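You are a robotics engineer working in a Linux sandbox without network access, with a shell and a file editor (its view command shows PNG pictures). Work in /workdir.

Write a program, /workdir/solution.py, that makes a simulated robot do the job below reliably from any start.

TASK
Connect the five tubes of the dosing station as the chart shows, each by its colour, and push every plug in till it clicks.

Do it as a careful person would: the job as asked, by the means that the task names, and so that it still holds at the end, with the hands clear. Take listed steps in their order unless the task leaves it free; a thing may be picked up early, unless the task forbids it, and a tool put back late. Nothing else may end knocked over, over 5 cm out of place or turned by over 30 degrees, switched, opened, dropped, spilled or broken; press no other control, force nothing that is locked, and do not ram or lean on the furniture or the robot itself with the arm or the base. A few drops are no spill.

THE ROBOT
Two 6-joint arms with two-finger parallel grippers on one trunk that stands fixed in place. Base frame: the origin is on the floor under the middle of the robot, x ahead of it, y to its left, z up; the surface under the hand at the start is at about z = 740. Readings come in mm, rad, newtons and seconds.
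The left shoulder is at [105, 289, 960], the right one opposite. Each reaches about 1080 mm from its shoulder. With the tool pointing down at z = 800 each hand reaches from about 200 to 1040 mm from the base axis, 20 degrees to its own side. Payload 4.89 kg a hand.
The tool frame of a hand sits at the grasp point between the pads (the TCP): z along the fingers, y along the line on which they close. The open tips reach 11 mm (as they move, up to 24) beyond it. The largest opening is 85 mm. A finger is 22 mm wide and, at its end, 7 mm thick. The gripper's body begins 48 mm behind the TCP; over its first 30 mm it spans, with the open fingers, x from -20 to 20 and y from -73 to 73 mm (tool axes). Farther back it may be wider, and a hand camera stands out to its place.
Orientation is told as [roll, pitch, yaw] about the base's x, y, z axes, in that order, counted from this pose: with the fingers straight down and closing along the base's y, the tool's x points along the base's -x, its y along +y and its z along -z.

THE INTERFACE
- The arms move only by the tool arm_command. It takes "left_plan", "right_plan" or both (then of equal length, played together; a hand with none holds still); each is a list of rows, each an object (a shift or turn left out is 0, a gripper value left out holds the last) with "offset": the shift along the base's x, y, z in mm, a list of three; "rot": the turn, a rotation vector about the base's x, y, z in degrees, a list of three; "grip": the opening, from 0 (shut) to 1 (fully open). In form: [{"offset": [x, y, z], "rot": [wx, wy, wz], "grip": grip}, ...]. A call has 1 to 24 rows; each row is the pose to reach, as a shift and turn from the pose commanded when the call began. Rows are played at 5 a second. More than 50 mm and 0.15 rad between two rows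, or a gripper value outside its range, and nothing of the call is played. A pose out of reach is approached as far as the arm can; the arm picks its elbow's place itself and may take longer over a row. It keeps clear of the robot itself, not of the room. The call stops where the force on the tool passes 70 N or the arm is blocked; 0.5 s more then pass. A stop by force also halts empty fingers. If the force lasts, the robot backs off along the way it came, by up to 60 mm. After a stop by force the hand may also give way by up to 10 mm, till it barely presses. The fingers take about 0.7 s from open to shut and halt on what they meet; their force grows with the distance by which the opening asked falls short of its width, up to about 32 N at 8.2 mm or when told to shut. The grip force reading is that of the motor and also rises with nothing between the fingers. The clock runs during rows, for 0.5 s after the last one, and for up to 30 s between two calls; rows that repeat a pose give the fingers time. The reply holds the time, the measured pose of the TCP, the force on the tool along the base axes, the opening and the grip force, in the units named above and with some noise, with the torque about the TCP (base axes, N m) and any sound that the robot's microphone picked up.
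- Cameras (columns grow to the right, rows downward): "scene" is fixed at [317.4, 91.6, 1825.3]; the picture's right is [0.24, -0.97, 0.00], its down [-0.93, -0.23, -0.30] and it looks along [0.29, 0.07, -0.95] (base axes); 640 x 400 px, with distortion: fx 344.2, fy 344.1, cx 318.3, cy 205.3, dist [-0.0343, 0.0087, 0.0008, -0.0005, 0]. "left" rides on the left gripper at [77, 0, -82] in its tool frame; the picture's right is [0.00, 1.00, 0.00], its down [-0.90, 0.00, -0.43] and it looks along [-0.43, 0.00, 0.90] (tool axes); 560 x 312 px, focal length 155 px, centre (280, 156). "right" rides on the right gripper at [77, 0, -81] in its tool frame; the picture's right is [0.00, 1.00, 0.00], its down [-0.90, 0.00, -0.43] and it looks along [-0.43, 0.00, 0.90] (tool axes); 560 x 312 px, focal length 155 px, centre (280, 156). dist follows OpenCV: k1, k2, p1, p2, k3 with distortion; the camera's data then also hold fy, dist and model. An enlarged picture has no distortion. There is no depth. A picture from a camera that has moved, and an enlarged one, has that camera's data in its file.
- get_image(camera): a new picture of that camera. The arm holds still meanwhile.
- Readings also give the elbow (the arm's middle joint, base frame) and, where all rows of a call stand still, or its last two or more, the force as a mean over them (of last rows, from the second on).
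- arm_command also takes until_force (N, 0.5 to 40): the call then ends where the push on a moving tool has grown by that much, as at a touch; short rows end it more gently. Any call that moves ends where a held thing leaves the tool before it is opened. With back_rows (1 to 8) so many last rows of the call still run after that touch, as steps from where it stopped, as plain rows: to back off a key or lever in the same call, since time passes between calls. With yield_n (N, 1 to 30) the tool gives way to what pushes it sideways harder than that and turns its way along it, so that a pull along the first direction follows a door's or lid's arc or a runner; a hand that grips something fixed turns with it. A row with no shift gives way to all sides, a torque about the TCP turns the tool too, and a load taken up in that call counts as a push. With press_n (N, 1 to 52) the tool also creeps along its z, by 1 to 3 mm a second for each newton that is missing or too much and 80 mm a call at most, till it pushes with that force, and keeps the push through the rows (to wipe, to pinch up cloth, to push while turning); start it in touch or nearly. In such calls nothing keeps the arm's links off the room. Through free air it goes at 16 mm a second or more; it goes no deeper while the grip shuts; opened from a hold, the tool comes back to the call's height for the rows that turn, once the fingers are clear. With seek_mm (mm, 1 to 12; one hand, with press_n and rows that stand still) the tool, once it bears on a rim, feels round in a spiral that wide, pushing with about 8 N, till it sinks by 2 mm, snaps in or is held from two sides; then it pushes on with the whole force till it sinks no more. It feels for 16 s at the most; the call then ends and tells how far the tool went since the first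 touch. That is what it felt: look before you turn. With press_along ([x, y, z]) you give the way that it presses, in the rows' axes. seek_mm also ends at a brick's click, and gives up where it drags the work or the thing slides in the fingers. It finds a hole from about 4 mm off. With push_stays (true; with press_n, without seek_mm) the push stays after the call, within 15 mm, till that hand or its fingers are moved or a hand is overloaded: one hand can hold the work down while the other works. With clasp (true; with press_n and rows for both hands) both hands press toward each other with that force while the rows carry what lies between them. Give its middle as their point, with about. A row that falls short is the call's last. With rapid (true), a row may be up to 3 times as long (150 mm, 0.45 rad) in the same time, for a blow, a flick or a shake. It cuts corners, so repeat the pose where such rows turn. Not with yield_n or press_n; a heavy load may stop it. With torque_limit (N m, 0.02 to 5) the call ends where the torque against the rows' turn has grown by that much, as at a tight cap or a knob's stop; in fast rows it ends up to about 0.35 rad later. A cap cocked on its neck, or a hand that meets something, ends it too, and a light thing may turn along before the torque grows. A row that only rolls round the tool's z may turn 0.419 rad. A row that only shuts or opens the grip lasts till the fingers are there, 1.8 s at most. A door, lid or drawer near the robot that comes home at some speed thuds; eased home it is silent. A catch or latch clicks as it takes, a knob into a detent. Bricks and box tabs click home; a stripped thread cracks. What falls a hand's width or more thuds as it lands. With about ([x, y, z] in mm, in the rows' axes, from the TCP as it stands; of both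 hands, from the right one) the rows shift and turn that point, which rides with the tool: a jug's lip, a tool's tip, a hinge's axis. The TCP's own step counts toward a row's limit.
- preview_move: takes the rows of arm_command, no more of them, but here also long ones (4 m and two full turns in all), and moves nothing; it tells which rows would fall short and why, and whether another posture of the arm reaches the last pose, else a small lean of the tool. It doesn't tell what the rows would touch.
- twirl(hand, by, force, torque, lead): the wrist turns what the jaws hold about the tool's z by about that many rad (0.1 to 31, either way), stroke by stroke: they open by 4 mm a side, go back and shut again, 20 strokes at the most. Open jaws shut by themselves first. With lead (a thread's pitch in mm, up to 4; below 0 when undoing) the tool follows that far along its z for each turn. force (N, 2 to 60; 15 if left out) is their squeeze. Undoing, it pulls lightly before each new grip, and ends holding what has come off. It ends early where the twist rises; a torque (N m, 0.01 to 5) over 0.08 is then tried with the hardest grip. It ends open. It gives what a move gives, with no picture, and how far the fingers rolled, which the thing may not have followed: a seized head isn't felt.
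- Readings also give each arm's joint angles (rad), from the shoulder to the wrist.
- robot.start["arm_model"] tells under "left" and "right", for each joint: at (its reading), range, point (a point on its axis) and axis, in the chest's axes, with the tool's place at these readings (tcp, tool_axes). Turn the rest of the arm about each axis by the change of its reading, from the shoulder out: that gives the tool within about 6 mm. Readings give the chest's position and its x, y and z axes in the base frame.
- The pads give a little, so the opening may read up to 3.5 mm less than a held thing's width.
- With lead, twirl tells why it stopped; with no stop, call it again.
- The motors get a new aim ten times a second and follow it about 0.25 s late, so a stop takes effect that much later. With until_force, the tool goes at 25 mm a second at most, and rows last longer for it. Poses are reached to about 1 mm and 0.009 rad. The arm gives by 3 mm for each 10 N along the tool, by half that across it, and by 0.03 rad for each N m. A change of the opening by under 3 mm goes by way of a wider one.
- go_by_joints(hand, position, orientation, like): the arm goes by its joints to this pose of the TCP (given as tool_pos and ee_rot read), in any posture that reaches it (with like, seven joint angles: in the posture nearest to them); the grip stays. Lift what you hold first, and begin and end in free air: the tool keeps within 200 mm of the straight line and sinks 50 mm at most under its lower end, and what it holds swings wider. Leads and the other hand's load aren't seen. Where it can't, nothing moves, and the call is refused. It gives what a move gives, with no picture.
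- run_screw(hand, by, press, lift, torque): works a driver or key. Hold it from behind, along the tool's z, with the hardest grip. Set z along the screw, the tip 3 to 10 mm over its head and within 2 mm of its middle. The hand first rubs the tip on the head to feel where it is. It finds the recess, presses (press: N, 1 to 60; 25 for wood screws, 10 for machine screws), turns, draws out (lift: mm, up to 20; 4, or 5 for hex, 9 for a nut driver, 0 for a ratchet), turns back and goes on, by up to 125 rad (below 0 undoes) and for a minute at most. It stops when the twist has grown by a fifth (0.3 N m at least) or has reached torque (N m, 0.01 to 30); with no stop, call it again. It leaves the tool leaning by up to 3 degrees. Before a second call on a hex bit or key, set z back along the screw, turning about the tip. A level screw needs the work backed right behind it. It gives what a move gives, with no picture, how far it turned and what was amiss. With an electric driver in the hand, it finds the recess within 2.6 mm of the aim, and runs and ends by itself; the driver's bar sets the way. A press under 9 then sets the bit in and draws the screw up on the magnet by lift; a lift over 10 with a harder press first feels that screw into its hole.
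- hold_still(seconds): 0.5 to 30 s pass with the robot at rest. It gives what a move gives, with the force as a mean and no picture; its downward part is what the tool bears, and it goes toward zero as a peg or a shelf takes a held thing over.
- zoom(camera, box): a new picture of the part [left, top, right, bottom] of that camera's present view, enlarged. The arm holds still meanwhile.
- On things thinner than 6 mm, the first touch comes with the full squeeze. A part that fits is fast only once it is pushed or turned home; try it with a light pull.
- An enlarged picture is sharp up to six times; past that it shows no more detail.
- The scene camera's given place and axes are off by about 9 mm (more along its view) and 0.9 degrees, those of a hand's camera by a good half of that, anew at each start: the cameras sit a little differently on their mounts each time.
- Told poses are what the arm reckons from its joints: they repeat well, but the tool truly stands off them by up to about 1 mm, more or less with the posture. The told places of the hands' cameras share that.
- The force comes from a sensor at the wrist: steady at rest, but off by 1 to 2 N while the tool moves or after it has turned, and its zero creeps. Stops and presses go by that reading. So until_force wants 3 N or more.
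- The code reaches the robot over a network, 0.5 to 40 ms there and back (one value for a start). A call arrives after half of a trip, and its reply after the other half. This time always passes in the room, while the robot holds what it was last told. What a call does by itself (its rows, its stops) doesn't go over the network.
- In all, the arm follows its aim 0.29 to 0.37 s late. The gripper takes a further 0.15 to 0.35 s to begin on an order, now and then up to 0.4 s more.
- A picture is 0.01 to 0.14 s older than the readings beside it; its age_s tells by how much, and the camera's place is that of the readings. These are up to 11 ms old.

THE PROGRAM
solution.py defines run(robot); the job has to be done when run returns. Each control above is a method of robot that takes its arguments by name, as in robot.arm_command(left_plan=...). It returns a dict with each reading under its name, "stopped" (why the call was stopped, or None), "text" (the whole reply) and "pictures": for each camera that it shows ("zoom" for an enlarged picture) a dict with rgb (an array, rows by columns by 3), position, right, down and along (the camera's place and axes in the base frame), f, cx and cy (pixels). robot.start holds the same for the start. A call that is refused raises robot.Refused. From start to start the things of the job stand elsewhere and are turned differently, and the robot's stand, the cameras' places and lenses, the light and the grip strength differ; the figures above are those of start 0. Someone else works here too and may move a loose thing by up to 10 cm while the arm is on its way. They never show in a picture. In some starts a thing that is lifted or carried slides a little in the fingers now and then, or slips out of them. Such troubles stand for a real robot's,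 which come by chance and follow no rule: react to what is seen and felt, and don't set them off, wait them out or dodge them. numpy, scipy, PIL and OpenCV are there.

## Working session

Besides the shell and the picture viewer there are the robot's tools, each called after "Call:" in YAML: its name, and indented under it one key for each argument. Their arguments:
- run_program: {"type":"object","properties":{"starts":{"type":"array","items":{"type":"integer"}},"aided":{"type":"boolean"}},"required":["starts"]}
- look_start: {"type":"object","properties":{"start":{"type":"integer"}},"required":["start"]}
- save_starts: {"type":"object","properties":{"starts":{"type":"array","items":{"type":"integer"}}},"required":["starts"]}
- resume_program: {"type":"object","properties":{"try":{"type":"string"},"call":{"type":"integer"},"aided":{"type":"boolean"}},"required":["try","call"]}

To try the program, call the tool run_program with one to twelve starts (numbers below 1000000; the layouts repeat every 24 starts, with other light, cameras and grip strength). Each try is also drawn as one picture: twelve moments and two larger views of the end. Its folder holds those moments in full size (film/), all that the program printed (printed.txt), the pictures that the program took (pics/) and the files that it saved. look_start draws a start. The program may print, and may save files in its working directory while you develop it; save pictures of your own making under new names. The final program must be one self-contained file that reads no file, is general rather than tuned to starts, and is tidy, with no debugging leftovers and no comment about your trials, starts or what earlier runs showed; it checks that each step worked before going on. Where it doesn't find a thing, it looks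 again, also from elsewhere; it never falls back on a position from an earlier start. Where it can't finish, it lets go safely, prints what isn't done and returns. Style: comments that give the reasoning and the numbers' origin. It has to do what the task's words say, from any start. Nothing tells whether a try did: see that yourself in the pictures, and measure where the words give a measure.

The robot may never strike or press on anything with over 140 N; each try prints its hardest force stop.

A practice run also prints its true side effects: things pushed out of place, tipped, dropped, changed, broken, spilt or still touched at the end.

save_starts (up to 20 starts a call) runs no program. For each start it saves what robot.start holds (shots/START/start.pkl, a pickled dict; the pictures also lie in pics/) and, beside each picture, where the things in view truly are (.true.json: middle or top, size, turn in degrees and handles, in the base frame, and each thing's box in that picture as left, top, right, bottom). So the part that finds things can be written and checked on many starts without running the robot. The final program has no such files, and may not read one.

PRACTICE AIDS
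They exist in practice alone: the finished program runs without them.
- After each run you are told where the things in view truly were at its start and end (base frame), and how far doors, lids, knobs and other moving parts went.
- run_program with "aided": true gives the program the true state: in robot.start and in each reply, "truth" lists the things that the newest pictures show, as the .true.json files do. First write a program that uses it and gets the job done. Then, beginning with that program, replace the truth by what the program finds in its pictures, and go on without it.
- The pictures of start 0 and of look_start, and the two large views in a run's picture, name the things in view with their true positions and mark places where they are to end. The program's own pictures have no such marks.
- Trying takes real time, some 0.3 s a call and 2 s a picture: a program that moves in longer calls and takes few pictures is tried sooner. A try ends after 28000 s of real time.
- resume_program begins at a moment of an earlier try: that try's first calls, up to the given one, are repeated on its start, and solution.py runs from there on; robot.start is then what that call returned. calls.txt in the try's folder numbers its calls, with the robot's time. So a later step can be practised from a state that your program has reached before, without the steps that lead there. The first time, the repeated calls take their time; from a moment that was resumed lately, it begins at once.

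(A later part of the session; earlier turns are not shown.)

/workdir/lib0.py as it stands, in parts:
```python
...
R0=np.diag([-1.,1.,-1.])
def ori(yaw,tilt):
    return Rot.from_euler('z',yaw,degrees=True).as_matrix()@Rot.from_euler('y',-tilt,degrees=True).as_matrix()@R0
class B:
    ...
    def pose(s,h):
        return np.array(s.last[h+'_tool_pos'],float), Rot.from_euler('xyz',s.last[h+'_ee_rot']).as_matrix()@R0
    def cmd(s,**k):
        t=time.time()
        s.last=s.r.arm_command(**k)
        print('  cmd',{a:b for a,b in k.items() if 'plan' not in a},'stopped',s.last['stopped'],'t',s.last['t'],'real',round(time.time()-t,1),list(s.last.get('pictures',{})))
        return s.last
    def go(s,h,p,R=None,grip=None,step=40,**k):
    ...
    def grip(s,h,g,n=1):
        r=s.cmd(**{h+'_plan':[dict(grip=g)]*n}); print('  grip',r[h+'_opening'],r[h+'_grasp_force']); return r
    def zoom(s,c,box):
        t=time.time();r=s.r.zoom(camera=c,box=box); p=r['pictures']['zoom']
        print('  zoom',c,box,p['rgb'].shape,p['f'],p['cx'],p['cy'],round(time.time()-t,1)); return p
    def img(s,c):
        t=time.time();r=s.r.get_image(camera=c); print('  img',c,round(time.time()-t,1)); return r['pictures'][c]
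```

```bash
cd /workdir; ls -R runs/003_start0 | head -70; cat runs/003_start0/calls.txt | cut -c1-200; head -c 6000 runs/003_start0/printed.txt | tail -c 3500
```

```text
runs/003_start0:
calls.txt
film
film.png
pics
printed.txt
solution.py

runs/003_start0/film:
00_0s.png
01_0s.png
02_6s.png
03_6s.png
04_6s.png
05_12s.png
06_12s.png
07_15s.png
08_15s.png
09_15s.png
10_15s.png
11_15s.png

runs/003_start0/pics:
000_left.json
000_left.png
000_right.json
000_right.png
000_scene.json
000_scene.png
001_zoom.json
001_zoom.png
002_zoom.json
002_zoom.png
005_left.json
005_left.png
006_zoom.json
006_zoom.png
009_left.json
009_left.png
010_zoom.json
010_zoom.png
012_left.json
012_left.png
013_zoom.json
013_zoom.png
015_left.json
015_left.png
016_zoom.json
016_zoom.png
020_left.json
020_left.png
021_zoom.json
021_zoom.png
022_scene.json
022_scene.png
1 0.1 s zoom
2 0.1 s zoom
3 2.2 s arm_command
4 3.9 s arm_command
5 3.9 s get_image
6 4.0 s zoom
7 5.7 s arm_command
8 5.7 s get_image
9 5.8 s zoom
10 7.3 s arm_command
11 7.3 s get_image
12 7.4 s zoom
13 8.9 s arm_command
14 8.9 s get_image
15 8.9 s zoom
16 11.6 s arm_command
17 14.5 s arm_command
18 14.6 s get_image
19 14.6 s zoom
20 14.7 s get_image
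[462.0, 188.0, 748.0], [462.0, 188.0, 748.0], [433.0, -134.0, 748.0], [433.0, -134.0, 748.0]], 'top_z': 748.0}, {'name': 'yellow plug', 'centre': [464.0, 214.0, 748.0], 'size': [19.0, 16.0, 55.0], 'yaw': -5.0, 'tilt': 90, 'foot_top_z': [740.0, 756.0]}, {'name': 'yellow plug', 'centre': [431.0, -160.0, 748.0], 'size': [19.0, 16.0, 55.0], 'yaw': -5.0, 'tilt': 90, 'foot_top_z': [740.0, 756.0]}, {'name': 'developer can', 'centre': [742.0, 526.0, 851.0], 'size': [95.0, 159.0, 221.0], 'yaw': -93.0, 'tilt': 0, 'foot_top_z': [740.0, 961.0]}]
  zoom scene [280, 0, 500, 130] (397, 640, 3) 981.8 110.4 605.3 1.1
  zoom scene [230, 110, 400, 230] (397, 640, 3) 1132.6 330.8 315.3 1.0
  cmd {} stopped None t 2.2 real 1.8 []
  at [449.6, -350.3, 1049.7] [0.005, -0.004, -0.002] [-0.1, 0.0, -0.3] 85.2 [-0.171, -0.269, 0.0, 2.04, 1.773, 1.566, -0.171]
  cmd {} stopped None t 3.9 real 1.4 []
  at [560.3, 429.8, 900.1] [0.002, -0.523, 0.0] [1.0, 0.3, 0.1] 85.2 [-0.386, 0.098, 0.0, 2.431, 3.021, 1.382, -0.339]
t: 3.9
left_tool_pos: [560.3, 429.8, 900.1]
left_ee_rot: [0.002, -0.523, 0.0]
left_ft_force: [1.0, 0.3, 0.1]
left_ft_torque: [-0.04, 0.1, -0.03]
left_opening: 85.2
left_grasp_force: 0.0
left_joint angles: [-0.386, 0.098, 0.0, 2.431, 3.021, 1.382, -0.339]
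left_elbow: [101.0, 429.1, 1383.0]
right_tool_pos: [449.9, -349.7, 1050.0]
right_ee_rot: [0.002, 0.0, -0.002]
right_ft_force: [-0.3, 0.4, -0.3]
right_ft_torque: [-0.06, -0.03, -0.01]
right_opening: 85.2
right_grasp_force: 0.0
right_joint angles: [-0.168, -0.265, 0.0, 2.037, 1.772, 1.569, -0.168]
right_elbow: [-49.0, -393.9, 1370.0]
left joints allow a turn about the tool's z of: [2.618, -3.316]
chest position: [0.0, -0.2, 960.0]
chest axes: [[1.0, 0.0001, -0.0001], [-0.0001, 1.0, 0.0], [0.0001, 0.0, 1.0]]
dict_keys(['stopped', 'text', 't', 'left_tool_pos', 'left_ee_rot', 'left_ft_force', 'left_ft_torque', 'left_opening', 'left_grasp_force', 'left_joint angles', 'left_elbow', 'right_tool_pos', 'right_ee_rot', 'right_ft_force', 'right_ft_torque', 'right_opening', 'right_grasp_force', 'right_joint angles', 'right_elbow', "left joints allow a turn about the tool's z of", 'chest position', 'chest axes', 'truth', 'pictures'])
  img left 1.2
  zoom left [140, 100, 420, 256] (312, 560, 3) 310.1 280.0 112.0 0.6
  cmd {} stopped None t 5.7 real 1.5 []
  at [599.8, 280.0, 859.8] [0.002, -0.523, 0.0] [0.0, 0.7, 0.3] 85.2 [0.016, 0.339, 0.0, 2.288, 3.15, 1.581, 0.014]
  img left 1.3
  zoom left [140, 100, 420, 256] (312, 560, 3) 310.1 280.0 112.0 0.5
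  cmd {} stopped None t 7.3 real 1.1 []
  at [599.6, 129.9, 859.5] [0.004, -0.523, 0.0] [0.4, 0.4, 0.2] 85.2 [0.34, 0.442, 0.0, 2.096, 3.035, 1.742, 0.298]
  img left 0.7
  zoom left [140, 100, 420, 256] (312, 560, 3) 310.1 280.0 112.0 0.5
  cmd {} stopped None t 8.9 real 1.2 []
  at [599.9, -19.8, 860.3] [-0.005, -0.524, -0.003] [-0.1, 0.2, 0.4] 85.2 [0.585, 0.586, 0.0, 1.81, 2.847, 1.843, 0.517]
  img left 0.8
  zoom left [140, 100, 420, 256] (312, 560, 3) 310.1 280.0 112.0 0.5
  cmd {} stopped None t 11.6 real 2.3 []
  at [560.3, 349.2, 860.1] [-0.004, 0.0, 0.0] [0.4, 0.0, 0.1] 85.2 [-0.129, 0.244, 0.0, 2.086, 2.332, 1.567, -0.129]
  cmd {} stopped None t 14.5 real 2.6 []
  at [546.1, 348.6, 799.8] [0.007, -0.001, 1.437] [0.5, 0.3, -0.2] 85.2 [-0.129, 0.346, 0.0, 2.168, 2.508, 1.574, 1.307]
  img left 0.9
4.00 times; it has an f, cx and cy of its own
dict_keys(['stopped', 'text', '4.00 times; it has an f, cx and cy of its own', 'truth', 'pictures'])
  img scene 1.0
```

```bash
cd /workdir; cat > mont.py <<'EOF'
import cv2,numpy as np,sys,os
def mont(ims,out,cols=2,scale=1.0,labels=None):
    ims=[cv2.imread(i) if isinstance(i,str) else i for i in ims]
    if scale!=1: ims=[cv2.resize(i,None,fx=scale,fy=scale,interpolation=cv2.INTER_CUBIC if scale>1 else cv2.INTER_AREA) for i in ims]
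    H=max(i.shape[0] for i in ims);W=max(i.shape[1] for i in ims)
    rows=(len(ims)+cols-1)//cols
    M=np.zeros((H*rows,W*cols,3),np.uint8)
    for k,i in enumerate(ims):
        i=np.ascontiguousarray(i)
        if i.ndim==2:i=cv2.cvtColor(i,cv2.COLOR_GRAY2BGR)
        if labels: i=i.copy(); cv2.putText(i,str(labels[k]),(3,14),0,0.5,(0,0,255),1)
        M[k//cols*H:k//cols*H+i.shape[0],k%cols*W:k%cols*W+i.shape[1]]=i
    cv2.imwrite(out,M)
if __name__=='__main__':
    out,cols,scale=sys.argv[1],int(sys.argv[2]),float(sys.argv[3])
    mont(sys.argv[4:],out,cols,scale,[os.path.basename(a)[:-4] for a in sys.argv[4:]])
EOF
cd runs/003_start0/pics; python3 ../../../mont.py /workdir/v/a.png 2 1.2 001_zoom.png 002_zoom.png;  python3 ../../../mont.py /workdir/v/b.png 2 1.2 005_left.png 006_zoom.png 009_left.png 010_zoom.png 012_left.png 013_zoom.png 015_left.png 016_zoom.png 020_left.png 021_zoom.png
```

```text
(no output)
```

View /workdir/v/a.png

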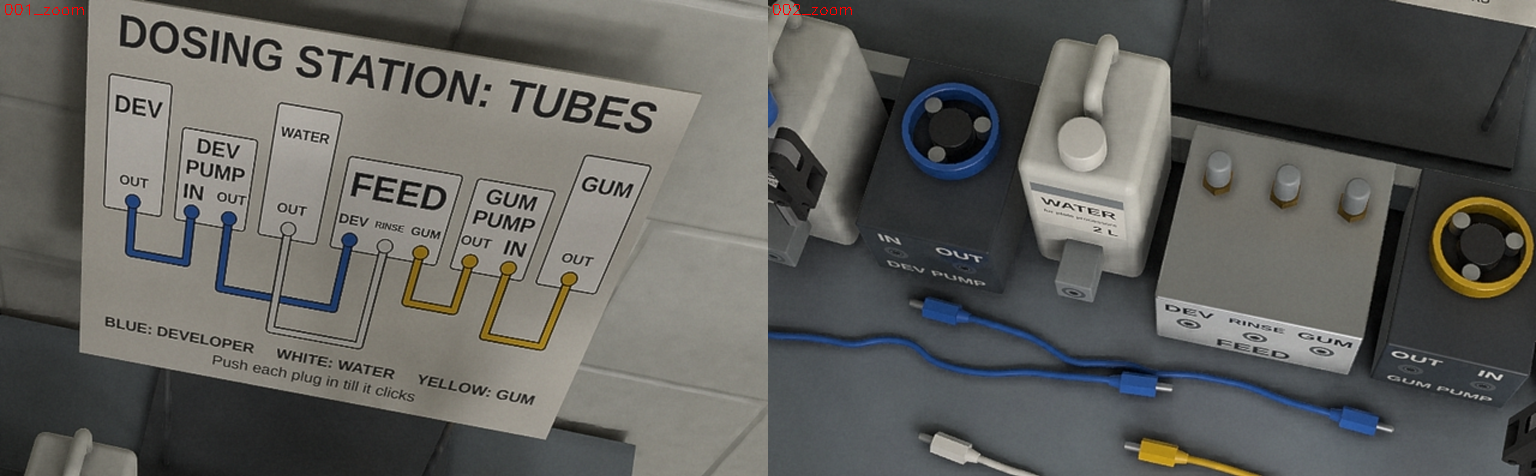

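View /workdir/v/b.png

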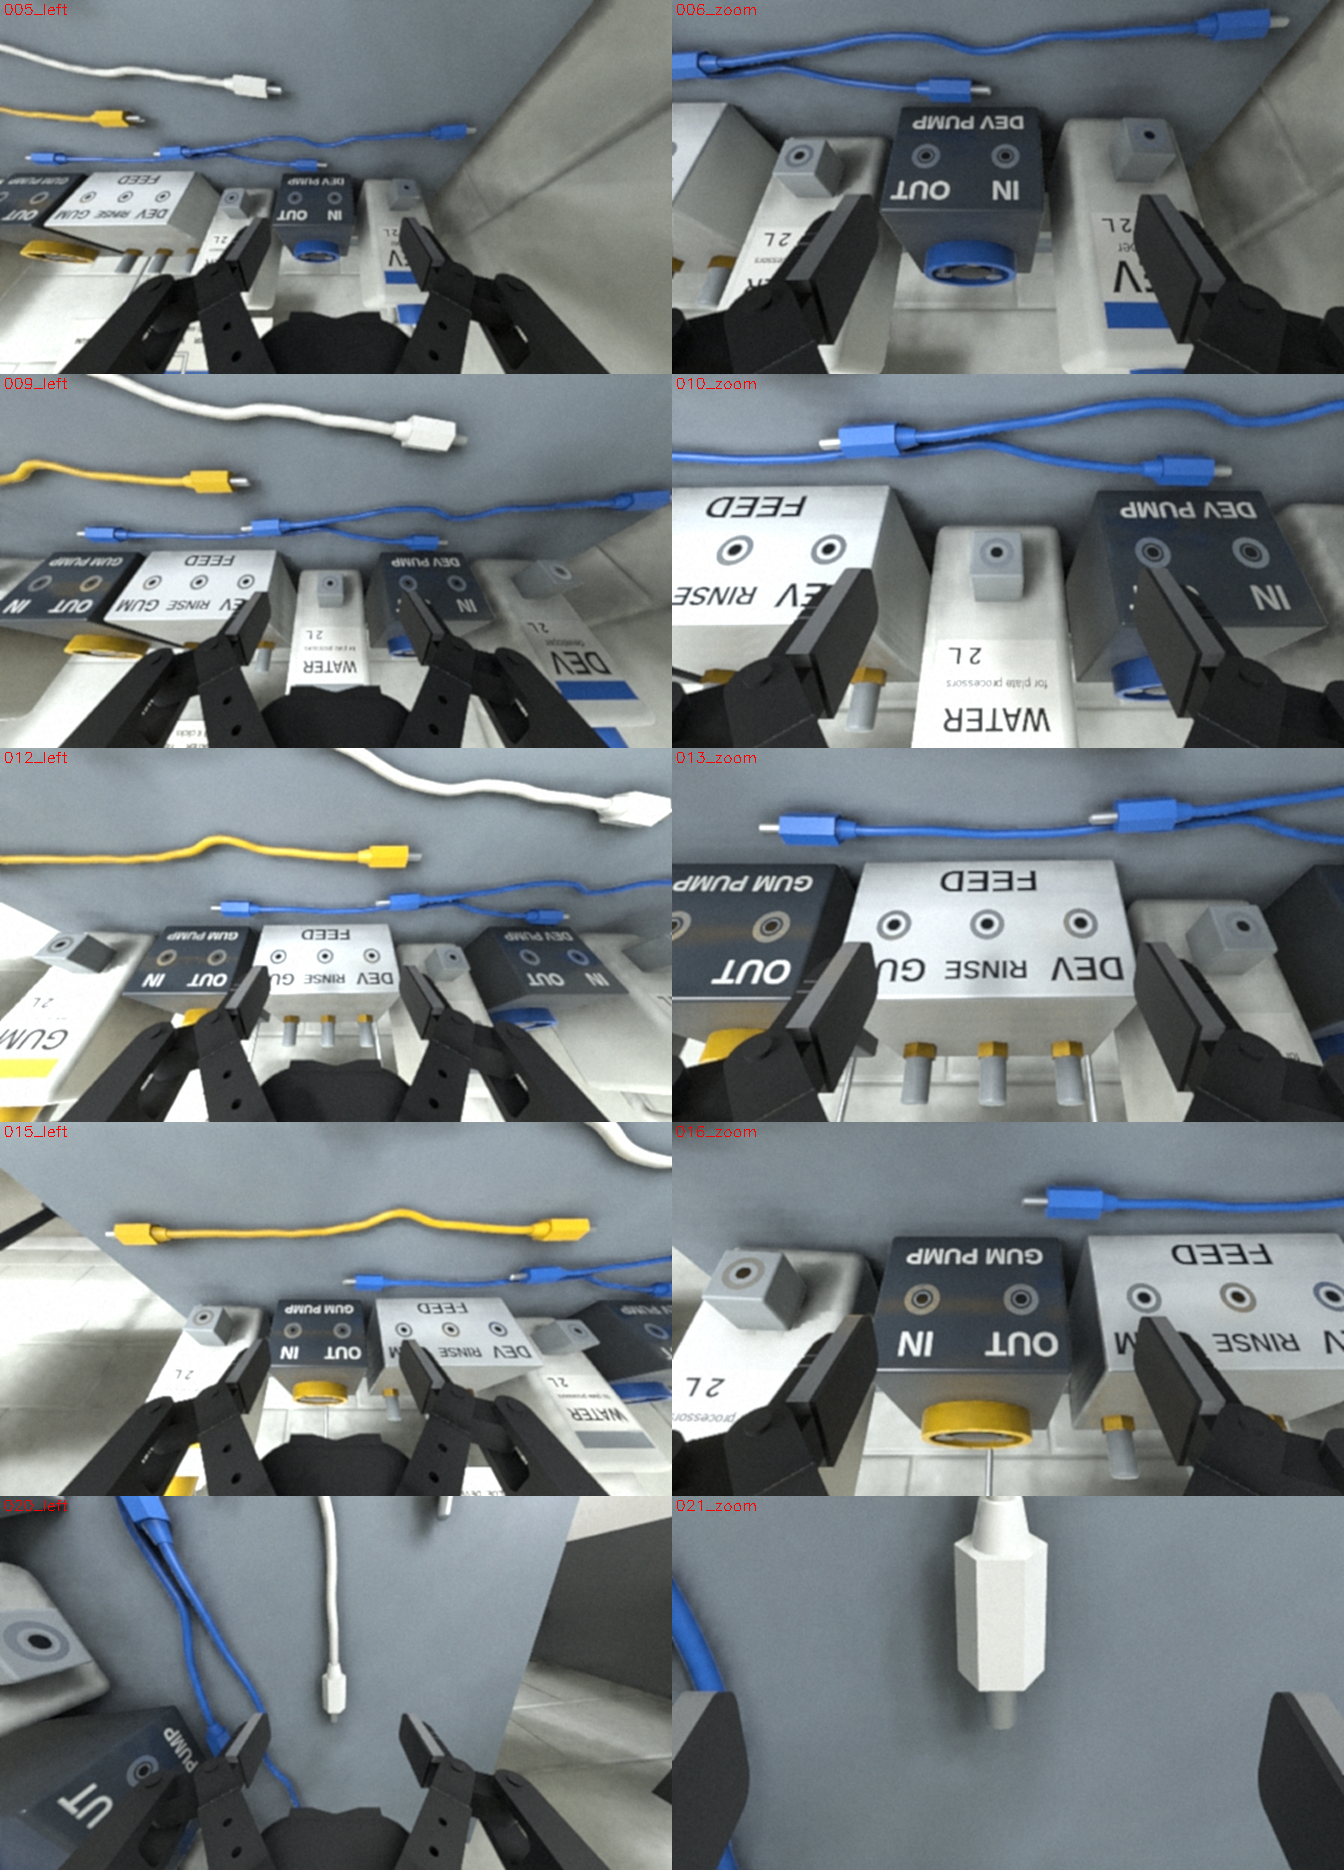

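```bash
cd /workdir; python3 -c "
import json,pickle,numpy as np
from lib0 import *
for s in range(24):
    d=pickle.load(open(f'shots/{s}/start.pkl','rb'))
    o=[]
    for h in ['left','right']:
        p=d['pictures'][h]; R=Rot.from_euler('xyz',d[h+'_ee_rot']).as_matrix()@R0
        o.append((np.round(R.T@(p['position']-d[h+'_tool_pos']),1).tolist(),np.round(R.T@p['along'],3).tolist(),p['f'],p['rgb'].shape[:2],'dist' in p))
    print(s,o)
"
python3 - <<'EOF'
import sys; sys.path.insert(0,'/workdir')
from mont import mont
mont([f'/workdir/shots/{s}/pics/000_{"left" if s%2 else "right"}.png' for s in range(24)],'/workdir/v/a.png',4,0.7,list(range(24)))
EOF
```

```text
0 [([77.5, -0.5, -81.7], [-0.432, -0.001, 0.902], 155.1, (312, 560), False), ([77.5, 1.3, -81.4], [-0.432, -0.0, 0.902], 155.1, (312, 560), False)]
1 [([76.0, 0.1, -82.0], [-0.432, 0.0, 0.902], 155.1, (312, 560), False), ([77.3, -1.4, -81.2], [-0.431, -0.001, 0.902], 155.1, (312, 560), False)]
2 [([77.0, -0.6, -81.8], [-0.431, -0.002, 0.903], 155.1, (312, 560), False), ([77.9, 0.6, -81.3], [-0.43, -0.001, 0.903], 155.1, (312, 560), False)]
3 [([77.9, -0.2, -81.9], [-0.431, -0.001, 0.902], 155.1, (312, 560), False), ([76.8, 1.2, -81.1], [-0.431, -0.0, 0.902], 155.1, (312, 560), False)]
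4 [([76.6, -1.4, -82.1], [-0.432, 0.0, 0.902], 155.1, (312, 560), False), ([78.7, 0.3, -81.4], [-0.432, 0.0, 0.902], 155.1, (312, 560), False)]
5 [([77.5, -0.8, -82.0], [-0.432, -0.002, 0.902], 155.1, (312, 560), False), ([77.9, 1.6, -81.5], [-0.431, -0.002, 0.902], 155.1, (312, 560), False)]
6 [([79.3, -1.0, -80.6], [-0.43, 0.0, 0.903], 155.1, (312, 560), False), ([78.2, -1.1, -81.6], [-0.429, 0.001, 0.903], 155.1, (312, 560), False)]
7 [([75.9, 0.6, -82.0], [-0.43, -0.001, 0.903], 155.1, (312, 560), False), ([76.3, -1.7, -81.2], [-0.431, -0.0, 0.903], 155.1, (312, 560), False)]
8 [([77.3, -1.0, -81.9], [-0.432, 0.001, 0.902], 155.1, (312, 560), False), ([78.1, 1.2, -81.3], [-0.433, 0.002, 0.902], 155.1, (312, 560), False)]
9 [([77.9, -0.3, -81.8], [-0.43, 0.001, 0.903], 155.1, (312, 560), False), ([77.1, 1.1, -81.4], [-0.429, 0.001, 0.903], 155.1, (312, 560), False)]
10 [([77.8, -0.3, -82.1], [-0.431, 0.001, 0.902], 155.1, (312, 560), False), ([77.0, 1.8, -81.5], [-0.433, 0.001, 0.901], 155.1, (312, 560), False)]
11 [([76.2, -1.0, -82.2], [-0.431, 0.001, 0.902], 155.1, (312, 560), False), ([78.9, -0.4, -81.2], [-0.431, 0.001, 0.902], 155.1, (312, 560), False)]
12 [([77.4, -0.7, -81.9], [-0.431, 0.001, 0.902], 155.1, (312, 560), False), ([77.4, 1.2, -81.6], [-0.43, -0.001, 0.903], 155.1, (312, 560), False)]
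13 [([77.0, -0.9, -82.0], [-0.43, -0.001, 0.903], 155.1, (312, 560), False), ([78.0, 1.0, -81.4], [-0.431, -0.0, 0.902], 155.1, (312, 560), False)]
14 [([76.5, 0.9, -81.9], [-0.43, 0.0, 0.903], 155.1, (312, 560), False), ([75.3, -1.0, -81.7], [-0.43, 0.001, 0.903], 155.1, (312, 560), False)]
15 [([76.3, 0.8, -82.1], [-0.43, 0.0, 0.903], 155.1, (312, 560), False), ([75.7, -1.1, -80.9], [-0.431, 0.001, 0.902], 155.1, (312, 560), False)]
16 [([76.4, 0.8, -81.9], [-0.429, -0.002, 0.903], 155.1, (312, 560), False), ([75.8, -1.4, -81.3], [-0.429, -0.001, 0.903], 155.1, (312, 560), False)]
17 [([77.4, -1.4, -82.0], [-0.429, -0.0, 0.903], 155.1, (312, 560), False), ([78.8, 1.0, -81.4], [-0.431, 0.0, 0.903], 155.1, (312, 560), False)]
18 [([77.7, 1.0, -81.8], [-0.43, -0.001, 0.903], 155.1, (312, 560), False), ([75.2, 0.4, -81.4], [-0.43, -0.001, 0.903], 155.1, (312, 560), False)]
19 [([75.8, 0.5, -82.0], [-0.431, 0.002, 0.902], 155.1, (312, 560), False), ([76.9, -1.8, -82.0], [-0.43, 0.002, 0.903], 155.1, (312, 560), False)]
20 [([77.1, -1.2, -82.1], [-0.43, -0.001, 0.903], 155.1, (312, 560), False), ([78.6, 0.9, -81.3], [-0.43, -0.001, 0.903], 155.1, (312, 560), False)]
21 [([77.0, 1.1, -82.2], [-0.43, 0.001, 0.903], 155.1, (312, 560), False), ([75.2, -0.5, -81.4], [-0.43, 0.001, 0.903], 155.1, (312, 560), False)]
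22 [([76.0, -0.9, -82.1], [-0.43, 0.0, 0.903], 155.1, (312, 560), False), ([78.3, -0.5, -81.4], [-0.431, -0.0, 0.903], 155.1, (312, 560), False)]
23 [([77.5, -0.4, -81.8], [-0.431, -0.0, 0.902], 155.1, (312, 560), False), ([77.2, 1.4, -81.3], [-0.43, -0.0, 0.903], 155.1, (312, 560), False)]
```

View /workdir/v/a.png

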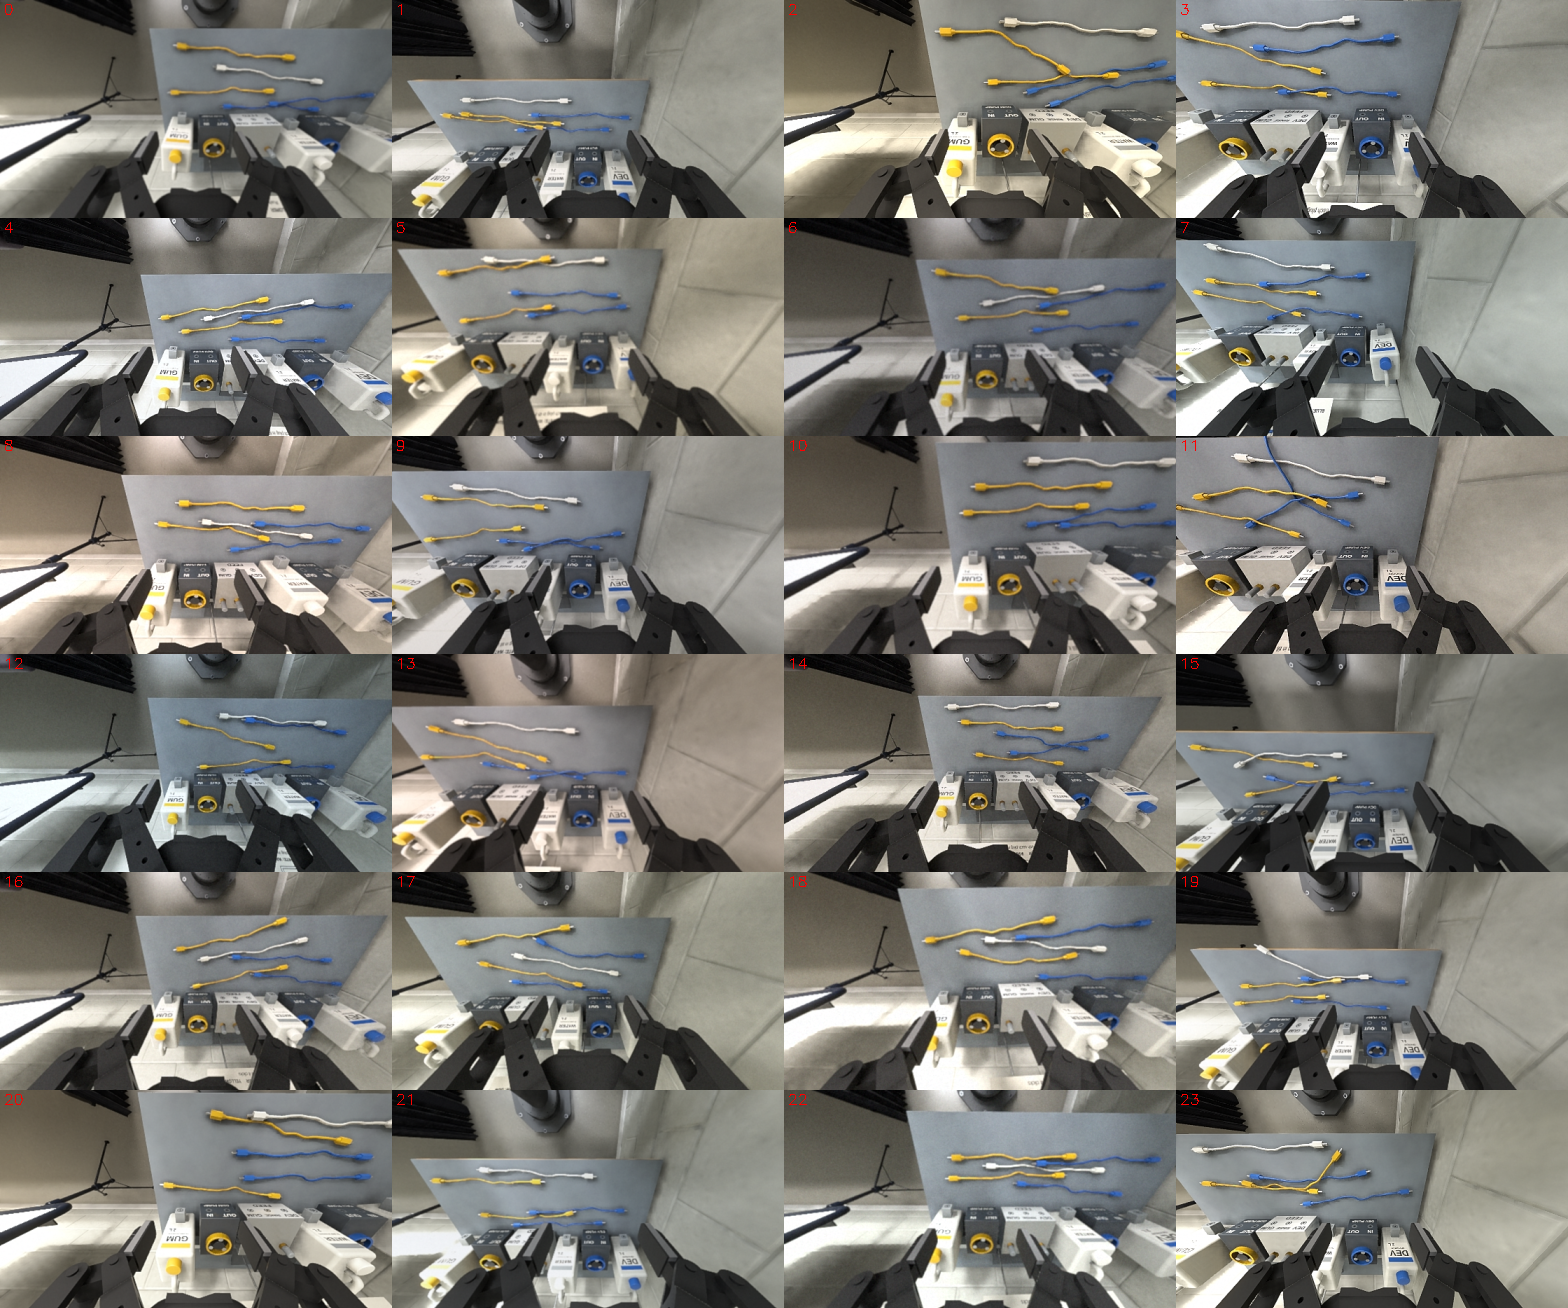

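```bash
cd /workdir; cat > dv.py <<'EOF'
import json,cv2,numpy as np,glob,os,pickle
from mont import mont
def load(path):
    d=json.load(open(path[:-4]+'.json'))
    for k in ['position','right','down','along']: d[k]=np.array(d[k],float)
    d['rgb']=cv2.imread(path)[:,:,::-1].copy()
    return d
def proj(c,P):
    q=(np.asarray(P,float)-c['position'])@np.array([c['right'],c['down'],c['along']]).T
    return np.stack([c['cx']+c['f']*q[...,0]/q[...,2],c['cy']+c['f']*q[...,1]/q[...,2]],-1)
def ray(c,uv):
    d=c['right']*(uv[0]-c['cx'])/c['f']+c['down']*(uv[1]-c['cy'])/c['f']+c['along']
    return d/np.linalg.norm(d)
def tri(obs):
    A=np.zeros((3,3));b=np.zeros(3)
    for c,uv in obs:
        d=ray(c,uv);M=np.eye(3)-np.outer(d,d);A+=M;b+=M@c['position']
    return np.linalg.solve(A,b)
EOF
python3 - <<'EOF'
from dv import *
P='runs/003_start0/pics/'
z=[load(P+n+'_zoom.png') for n in ['006','010','013','016']]
def px(i,x,y): return (z[i],((x-672)/1.2,(y-374.4*i)/1.2))
S={'devcan':[px(0,1149,134),(load(P+'009_left.png'),(560/1.2,(570-374.4)/1.2))],
'water':[px(0,799,155),px(1,997,552),px(2,1242,926)],
'pumpout':[px(0,926,155),px(1,1152,552)],
'pumpin':[px(0,1005,155),px(1,1251,552)],
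'fdev':[px(1,828,549),px(2,1079,923),px(3,1332,1296)],
'frinse':[px(1,735,551),px(2,986,924),px(3,1236,1296)],
'fgum':[px(2,893,925),px(3,1143,1297)],
'gout':[px(2,771,926),px(3,1020,1298)],
'gin':[px(2,678,927),px(3,921,1299)],
'gcan':[px(3,743,1272),(load(P+'012_left.png'),(60/1.2,(944-748.8)/1.2))],
'feedtopL':[px(2,1140,1000),px(1,888,625)],
}
for k,o in S.items(): print(k,tri(o).round(1))
for n in ['005_left','009_left','012_left','015_left','020_left']:
    print(json.load(open(P+n+'.json')))
EOF
```

```text
devcan [667.5 528.8 783.6]
water [693.1 271.9 786.1]
pumpout [693.9 367.3 785.7]
pumpin [693.  427.3 786.1]
fdev [688.8 171.6 785.8]
frinse [690.  115.5 785.8]
fgum [690.5  59.8 785.8]
gout [691.8 -14.2 785.9]
gin [697.7 -75.8 783.6]
gcan [ 659.2 -162.8  787.7]
feedtopL [713.8 207.8 824.2]
{'position': [452.0, 429.3, 932.4], 'right': [-0.0014, 1.0, -0.0005], 'down': [0.5648, 0.0011, 0.8252], 'along': [0.8252, 0.0008, -0.5648], 'f': 155.1, 'cx': 280.0, 'cy': 156.0, 'age_s': 0.122}
{'position': [491.5, 278.9, 892.4], 'right': [-0.0021, 1.0, 0.0013], 'down': [0.5662, 0.0002, 0.8243], 'along': [0.8243, 0.0023, -0.5662], 'f': 155.1, 'cx': 280.0, 'cy': 156.0, 'age_s': 0.11}
{'position': [491.6, 128.6, 892.5], 'right': [-0.002, 1.0, 0.0012], 'down': [0.5658, 0.0001, 0.8245], 'along': [0.8245, 0.0023, -0.5658], 'f': 155.1, 'cx': 280.0, 'cy': 156.0, 'age_s': 0.098}
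{'position': [491.7, -19.8, 892.9], 'right': [0.0053, 1.0, -0.0055], 'down': [0.5663, 0.0014, 0.8243], 'along': [0.8243, -0.0075, -0.5663], 'f': 155.1, 'cx': 280.0, 'cy': 156.0, 'age_s': 0.095}
{'position': [535.4, 271.4, 881.7], 'right': [-0.991, 0.1339, 0.0057], 'down': [0.1233, 0.8938, 0.4311], 'along': [0.0526, 0.4279, -0.9023], 'f': 155.1, 'cx': 280.0, 'cy': 156.0, 'age_s': 0.092}
```

```bash
cd /workdir; cat lib0.py > solution.py; cat >> solution.py <<'EOF'
def tr(r,name):
    for t in r.get('truth',[]):
        if name in t['name'] and 'tube' not in t['name']: print('   T',t['name'],t['centre'],t['yaw'],t['tilt'])
def run(robot):
    b=B(robot)
    b.go('right',[450,-350,1050])
    b.go('left',[470,400,800],ori(0,0),grip=0.22)
    for g in [0.22,0.0,0.4]:
        b.go('left',[470,400,775],grip=g); b.grip('left',g,2)
        r=b.go('left',[470,400,750],until_force=4,step=2)
        r=robot.hold_still(seconds=0.5); b.last=r; print(r['left_tool_pos'],r['left_ft_force'],r['left_opening'])
        b.go('left',[470,400,775]); b.img('left')
    R=ori(82,10); zt=R[:,2]
    P=np.array([546,349,748.])
    G=P-zt*15
    b.go('left',G+[0,0,60],R,grip=0.45)
    b.go('left',G+[0,0,0],R)
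    b.zoom('left',[210,140,350,218])
    b.grip('left',0)
    b.zoom('left',[210,140,350,218])
    b.go('left',G+[0,0,45],R)
    b.zoom('left',[210,140,350,218])
    b.zoom('scene',[170,110,470,300])
    R=ori(0,10); zt=R[:,2]
    S=np.array([693,272,787.])
    G=S-zt*15-[28,0,0]
    b.go('left',G+[-60,0,0],R,step=25)
    b.img('left')
    b.zoom('left',[210,140,350,218])
    b.go('left',G+[-15,0,0],R,step=25)
    b.zoom('left',[210,140,350,218])
    b.zoom('scene',[170,110,470,300])
    r=b.go('left',G+[6,0,0],R,step=2,until_force=4)
    print(r['text'])
    b.zoom('left',[210,140,350,218])
    r=b.cmd(left_plan=[{}]*3,press_n=25,seek_mm=5,press_along=[1,0,0])
    print(r['text'])
    b.zoom('left',[210,140,350,218])
    b.grip('left',0.4)
    b.zoom('left',[210,140,350,218])
    p,_=b.pose('left')
    b.go('left',p+[-30,0,80])
    b.go('left',p+[-130,0,200],ori(0,0))
    r=robot.get_image(camera='left'); tr(r,'')
    b.go('left',[450,400,1050],ori(0,0))
    b.zoom('scene',[170,110,470,300])
EOF
```

```text
(no output)
```

Call:
run_program:
  starts: [0]
  aided: true

```text
start 0: the program ran to its end; ended at 50 s after 45 calls; force stops 0; side effects: none; picture: runs/004_start0/film.png
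truly, at the start (base frame, mm): blue tube middle [620.0, 391.0, 745.0]; blue plug middle [600.0, 577.0, 748.0], turned 6.0 degrees; blue plug middle [638.0, 204.0, 748.0], turned 6.0 degrees; blue tube middle [654.0, 204.0, 745.0]; blue plug middle [662.0, 391.0, 748.0], turned -2.0 degrees; blue plug middle [649.0, 16.0, 748.0], turned -2.0 degrees; white tube middle [522.0, 163.0, 745.0]; white plug middle [546.0, 349.0, 748.0], turned -8.0 degrees; white plug middle [497.0, -23.0, 748.0], turned -8.0 degrees; yellow tube middle [585.0, -9.0, 745.0]; yellow plug middle [583.0, 179.0, 748.0], turned 1.0 degrees; yellow plug middle [589.0, -196.0, 748.0], turned 1.0 degrees; yellow tube middle [448.0, 27.0, 745.0]; yellow plug middle [464.0, 214.0, 748.0], turned -5.0 degrees; yellow plug middle [431.0, -160.0, 748.0], turned -5.0 degrees; developer can middle [742.0, 526.0, 851.0], turned -93.0 degrees
truly, at the end (base frame, mm): blue tube middle [620.0, 391.0, 745.0]; blue plug middle [600.0, 577.0, 748.0], turned 6.0 degrees; blue plug middle [638.0, 204.0, 748.0], turned 6.0 degrees; blue tube middle [654.0, 204.0, 745.0]; blue plug middle [662.0, 391.0, 748.0], turned -2.0 degrees; blue plug middle [649.0, 16.0, 748.0], turned -2.0 degrees; white tube middle [554.0, 166.0, 760.0]; white plug middle [678.0, 275.0, 790.0], turned -90.0 degrees; white plug middle [494.0, -7.0, 748.0], turned -12.0 degrees; yellow tube middle [585.0, -9.0, 745.0]; yellow plug middle [583.0, 179.0, 748.0], turned 1.0 degrees; yellow plug middle [589.0, -196.0, 748.0], turned 1.0 degrees; yellow tube middle [448.0, 27.0, 745.0]; yellow plug middle [464.0, 214.0, 748.0], turned -5.0 degrees; yellow plug middle [431.0, -160.0, 748.0], turned -5.0 degrees; developer can middle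 [742.0, 526.0, 851.0], turned -93.0 degrees
 cmd {'press_n': 25, 'seek_mm': 5, 'press_along': [1, 0, 0]} stopped stopped in row 3 (left hand): it sank and bears again, or is held from two sides; the commanded pose is now the measured one t 44.0 real 10.6 []
t: 44.0
left_tool_pos: [676.2, 274.0, 807.9]
left_ee_rot: [0.019, -0.129, -0.003]
left_ft_force: [-1.4, 0.5, 0.8]
left_mean force: [-9.13, 0.5, 1.71]
left_ft_torque: [-0.05, 0.03, 0.0]
left_opening: 18.9
left_grasp_force: 31.7
left_joint angles: [0.028, 0.552, 0.0, 1.84, 2.52, 1.592, 0.023]
left_elbow: [283.1, 406.9, 1322.1]
right_tool_pos: [449.7, -349.8, 1050.0]
right_ee_rot: [0.002, 0.0, -0.002]
right_ft_force: [-0.4, -0.3, -0.4]
right_mean force: [-0.67, 0.26, -0.14]
right_ft_torque: [0.04, -0.04, 0.0]
right_opening: 85.2
right_grasp_force: 0.1
right_joint angles: [-0.168, -0.265, 0.0, 2.037, 1.772, 1.569, -0.168]
right_elbow: [-49.0, -394.1, 1370.0]
left joints allow a turn about the tool's z of: [2.967, -2.967]
the left tool went since the first touch: [16.7, 2.3, 6.1]
chest position: [0.0, -0.2, 960.0]
chest axes: [[1.0, -0.0001, 0.0001], [0.0001, 1.0, 0.0], [-0.0001, 0.0, 1.0]]
heard: snap
stopped in row 3 (left hand): it sank and bears again, or is held from two sides; the commanded pose is now the measured one
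  zoom left [210, 140, 350, 218] (312, 560, 3) 620.2 280.0 64.0 1.1
  cmd {} stopped None t 45.4 real 1.4 []
  grip 34.1 0.0
  zoom left [210, 140, 350, 218] (312, 560, 3) 620.2 280.0 64.0 0.7
  cmd {} stopped None t 46.7 real 0.9 []
  at [646.8, 274.1, 887.5] [0.019, -0.131, -0.003] [0.1, 0.3, 0.6] 34.1 [0.03, 0.367, 0.0, 1.871, 2.367, 1.593, 0.024]
  cmd {} stopped None t 48.2 real 1.0 []
  at [546.0, 273.7, 1007.6] [0.002, 0.002, -0.002] [0.5, -0.5, 0.1] 34.1 [0.026, 0.051, 0.0, 1.871, 1.92, 1.573, 0.024]
   T blue plug [600.0, 577.0, 748.0] 6.0 90
   T blue plug [638.0, 204.0, 748.0] 6.0 90
   T blue plug [662.0, 391.0, 748.0] -2.0 90
   T blue plug [649.0, 16.0, 748.0] -2.0 90
   T white plug [678.0, 275.0, 790.0] -90.0 89
   T white plug [494.0, -7.0, 748.0] -12.0 90
   T yellow plug [583.0, 179.0, 748.0] 1.0 90
   T yellow plug [589.0, -196.0, 748.0] 1.0 90
   T yellow plug [464.0, 214.0, 748.0] -5.0 90
   T yellow plug [431.0, -160.0, 748.0] -5.0 90
   T water can [770.0, 275.0, 851.0] -90.0 0
  cmd {} stopped None t 50.0 real 1.1 []
  at [449.9, 399.8, 1050.4] [0.0, 0.002, -0.004] [0.2, -0.9, 0.6] 34.1 [-0.298, -0.279, 0.0, 2.046, 1.763, 1.571, -0.302]
  zoom scene [170, 110, 470, 300] (397, 640, 3) 711.8 316.1 199.2 1.3
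```

```bash
cd /workdir; grep -v -E "^(right_|left_|chest|t:|  zoom)" runs/004_start0/printed.txt | cut -c1-220 | head -60; cd runs/004_start0/pics; ls *.png; python3 ../../../mont.py /workdir/v/b.png 3 0.9 $(ls *.png | tail -n +4)
```

```text
  cmd {} stopped None t 2.1 real 2.3 []
  at [449.4, -350.1, 1050.2] [0.005, -0.004, -0.002] [-0.5, 0.0, -0.1] 85.2 [-0.171, -0.269, 0.0, 2.039, 1.772, 1.566, -0.171]
  cmd {} stopped None t 4.4 real 2.1 []
  at [470.3, 400.0, 800.0] [-0.002, 0.002, -0.002] [-0.1, 0.4, 1.0] 19.2 [-0.284, 0.199, 0.0, 2.393, 2.592, 1.571, -0.286]
  cmd {} stopped None t 5.3 real 0.6 []
  at [469.4, 400.0, 775.3] [-0.002, 0.004, -0.002] [0.5, -0.3, 0.7] 19.2 [-0.284, 0.272, 0.0, 2.41, 2.681, 1.569, -0.286]
  cmd {} stopped None t 6.4 real 1.5 []
  grip 19.2 0.1
  cmd {'until_force': 4} stopped stopped in row 8 (left hand): the force on the tool changed by as much as was asked; the commanded pose now lies on the row's line, as far along as the tool got t 8.5 real 1.8 []
  at [470.5, 400.0, 764.2] [-0.002, 0.002, -0.002] [0.5, 0.4, 0.1] 19.2 [-0.284, 0.311, 0.0, 2.414, 2.721, 1.569, -0.286]
[470.5, 400.0, 764.3] [0.5, 0.3, 0.0] 19.2
  cmd {} stopped None t 10.4 real 0.8 []
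  at [469.4, 400.0, 774.7] [-0.002, 0.002, -0.002] [0.3, 0.2, -0.4] 19.2 [-0.284, 0.276, 0.0, 2.412, 2.684, 1.569, -0.286]
  img left 1.1
  cmd {} stopped None t 11.7 real 1.0 []
  at [470.3, 400.1, 774.8] [-0.002, 0.002, -0.002] [0.2, 0.5, -0.7] 0.0 [-0.284, 0.276, 0.0, 2.409, 2.683, 1.569, -0.286]
  cmd {} stopped None t 12.8 real 1.1 []
  grip 0.0 24.9
  cmd {'until_force': 4} stopped stopped in row 8 (left hand): the force on the tool changed by as much as was asked; the commanded pose now lies on the row's line, as far along as the tool got t 14.9 real 1.7 []
  at [470.4, 400.2, 763.8] [-0.002, 0.002, -0.002] [1.0, -0.5, 1.0] 0.0 [-0.284, 0.311, 0.0, 2.414, 2.723, 1.569, -0.286]
[470.4, 400.2, 763.8] [0.7, 0.0, 0.7] 0.0
  cmd {} stopped None t 16.9 real 1.2 []
  at [469.3, 399.7, 775.3] [-0.002, 0.002, -0.002] [0.2, 0.4, 0.6] 0.0 [-0.284, 0.272, 0.0, 2.412, 2.683, 1.569, -0.286]
  img left 0.5
  cmd {} stopped None t 18.4 real 1.1 []
  at [470.0, 400.0, 775.2] [-0.002, 0.002, -0.002] [0.3, 0.5, 0.0] 34.1 [-0.284, 0.274, 0.0, 2.409, 2.681, 1.569, -0.286]
  cmd {} stopped None t 19.5 real 0.9 []
  grip 34.1 0.1
  cmd {'until_force': 4} stopped stopped in row 8 (left hand): the force on the tool changed by as much as was asked; the commanded pose now lies on the row's line, as far along as the tool got t 21.7 real 1.8 []
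  at [470.1, 399.9, 763.3] [-0.002, 0.002, -0.002] [0.2, -0.2, 1.3] 34.1 [-0.284, 0.312, 0.0, 2.416, 2.726, 1.571, -0.284]
[470.1, 400.0, 763.4] [0.3, 0.1, 1.0] 34.1
  cmd {} stopped None t 23.6 real 0.7 []
  at [470.0, 399.8, 774.7] [-0.002, 0.002, -0.002] [-0.2, -0.6, -0.3] 34.1 [-0.284, 0.276, 0.0, 2.41, 2.684, 1.569, -0.286]
  img left 0.7
  cmd {} stopped None t 26.6 real 2.2 []
  at [545.7, 347.1, 822.8] [-0.002, -0.18, 1.438] [-0.6, 0.0, -0.6] 38.0 [-0.038, 0.312, 0.0, 2.155, 2.501, 1.747, 1.398]
  cmd {} stopped None t 27.7 real 0.7 []
  at [545.6, 346.3, 764.3] [0.0, -0.171, 1.426] [-1.7, 0.4, 5.9] 38.0 [-0.042, 0.45, 0.0, 2.187, 2.669, 1.738, 1.381]
  cmd {} stopped None t 29.8 real 1.8 []
  grip 18.9 31.6
  cmd {} stopped None t 30.9 real 1.4 []
  at [544.7, 346.4, 804.4] [0.002, -0.173, 1.433] [-0.5, -0.1, -0.2] 18.9 [-0.04, 0.353, 0.0, 2.169, 2.55, 1.742, 1.391]
  cmd {} stopped None t 33.9 real 5.3 []
  at [602.9, 272.1, 802.4] [-0.002, -0.173, 0.0] [0.0, 0.3, -0.1] 18.9 [0.026, 0.44, 0.0, 2.089, 2.7, 1.573, 0.026]
  img left 1.4
  cmd {} stopped None t 35.1 real 1.5 []
  at [647.4, 272.7, 802.0] [0.002, -0.176, 0.002] [-0.1, -0.2, -0.4] 18.9 [0.024, 0.51, 0.0, 1.965, 2.651, 1.576, 0.026]
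  cmd {'until_force': 4} stopped stopped in row 9 (left hand): the force on the tool changed by as much as was asked; the commanded pose now lies on the row's line, as far along as the tool got t 37.5 real 2.9 []
  at [659.3, 271.8, 801.6] [0.002, -0.176, 0.002] [-1.5, 0.0, 0.7] 18.9 [0.026, 0.531, 0.0, 1.929, 2.634, 1.576, 0.028]
left joints allow a turn about the tool's z of: [2.967, -2.967]
stopped in row 9 (left hand): the force on the tool changed by as much as was asked; the commanded pose now lies on the row's line, as far along as the tool got
  cmd {'press_n': 25, 'seek_mm': 5, 'press_along': [1, 0, 0]} stopped stopped in row 3 (left hand): it sank and bears again, or is held from two sides; the commanded pose is now the measured one t 44.0 real 10.6 []
left joints allow a turn about the tool's z of: [2.967, -2.967]
the left tool went since the first touch: [16.7, 2.3, 6.1]
heard: snap
stopped in row 3 (left hand): it sank and bears again, or is held from two sides; the commanded pose is now the measured one
  cmd {} stopped None t 45.4 real 1.4 []
  grip 34.1 0.0
  cmd {} stopped None t 46.7 real 0.9 []
  at [646.8, 274.1, 887.5] [0.019, -0.131, -0.003] [0.1, 0.3, 0.6] 34.1 [0.03, 0.367, 0.0, 1.871, 2.367, 1.593, 0.024]
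000_left.png
000_right.png
000_scene.png
010_left.png
017_left.png
024_left.png
028_zoom.png
030_zoom.png
032_zoom.png
033_zoom.png
036_left.png
037_zoom.png
039_zoom.png
040_zoom.png
042_zoom.png
045_zoom.png
047_zoom.png
050_left.png
053_zoom.png
```

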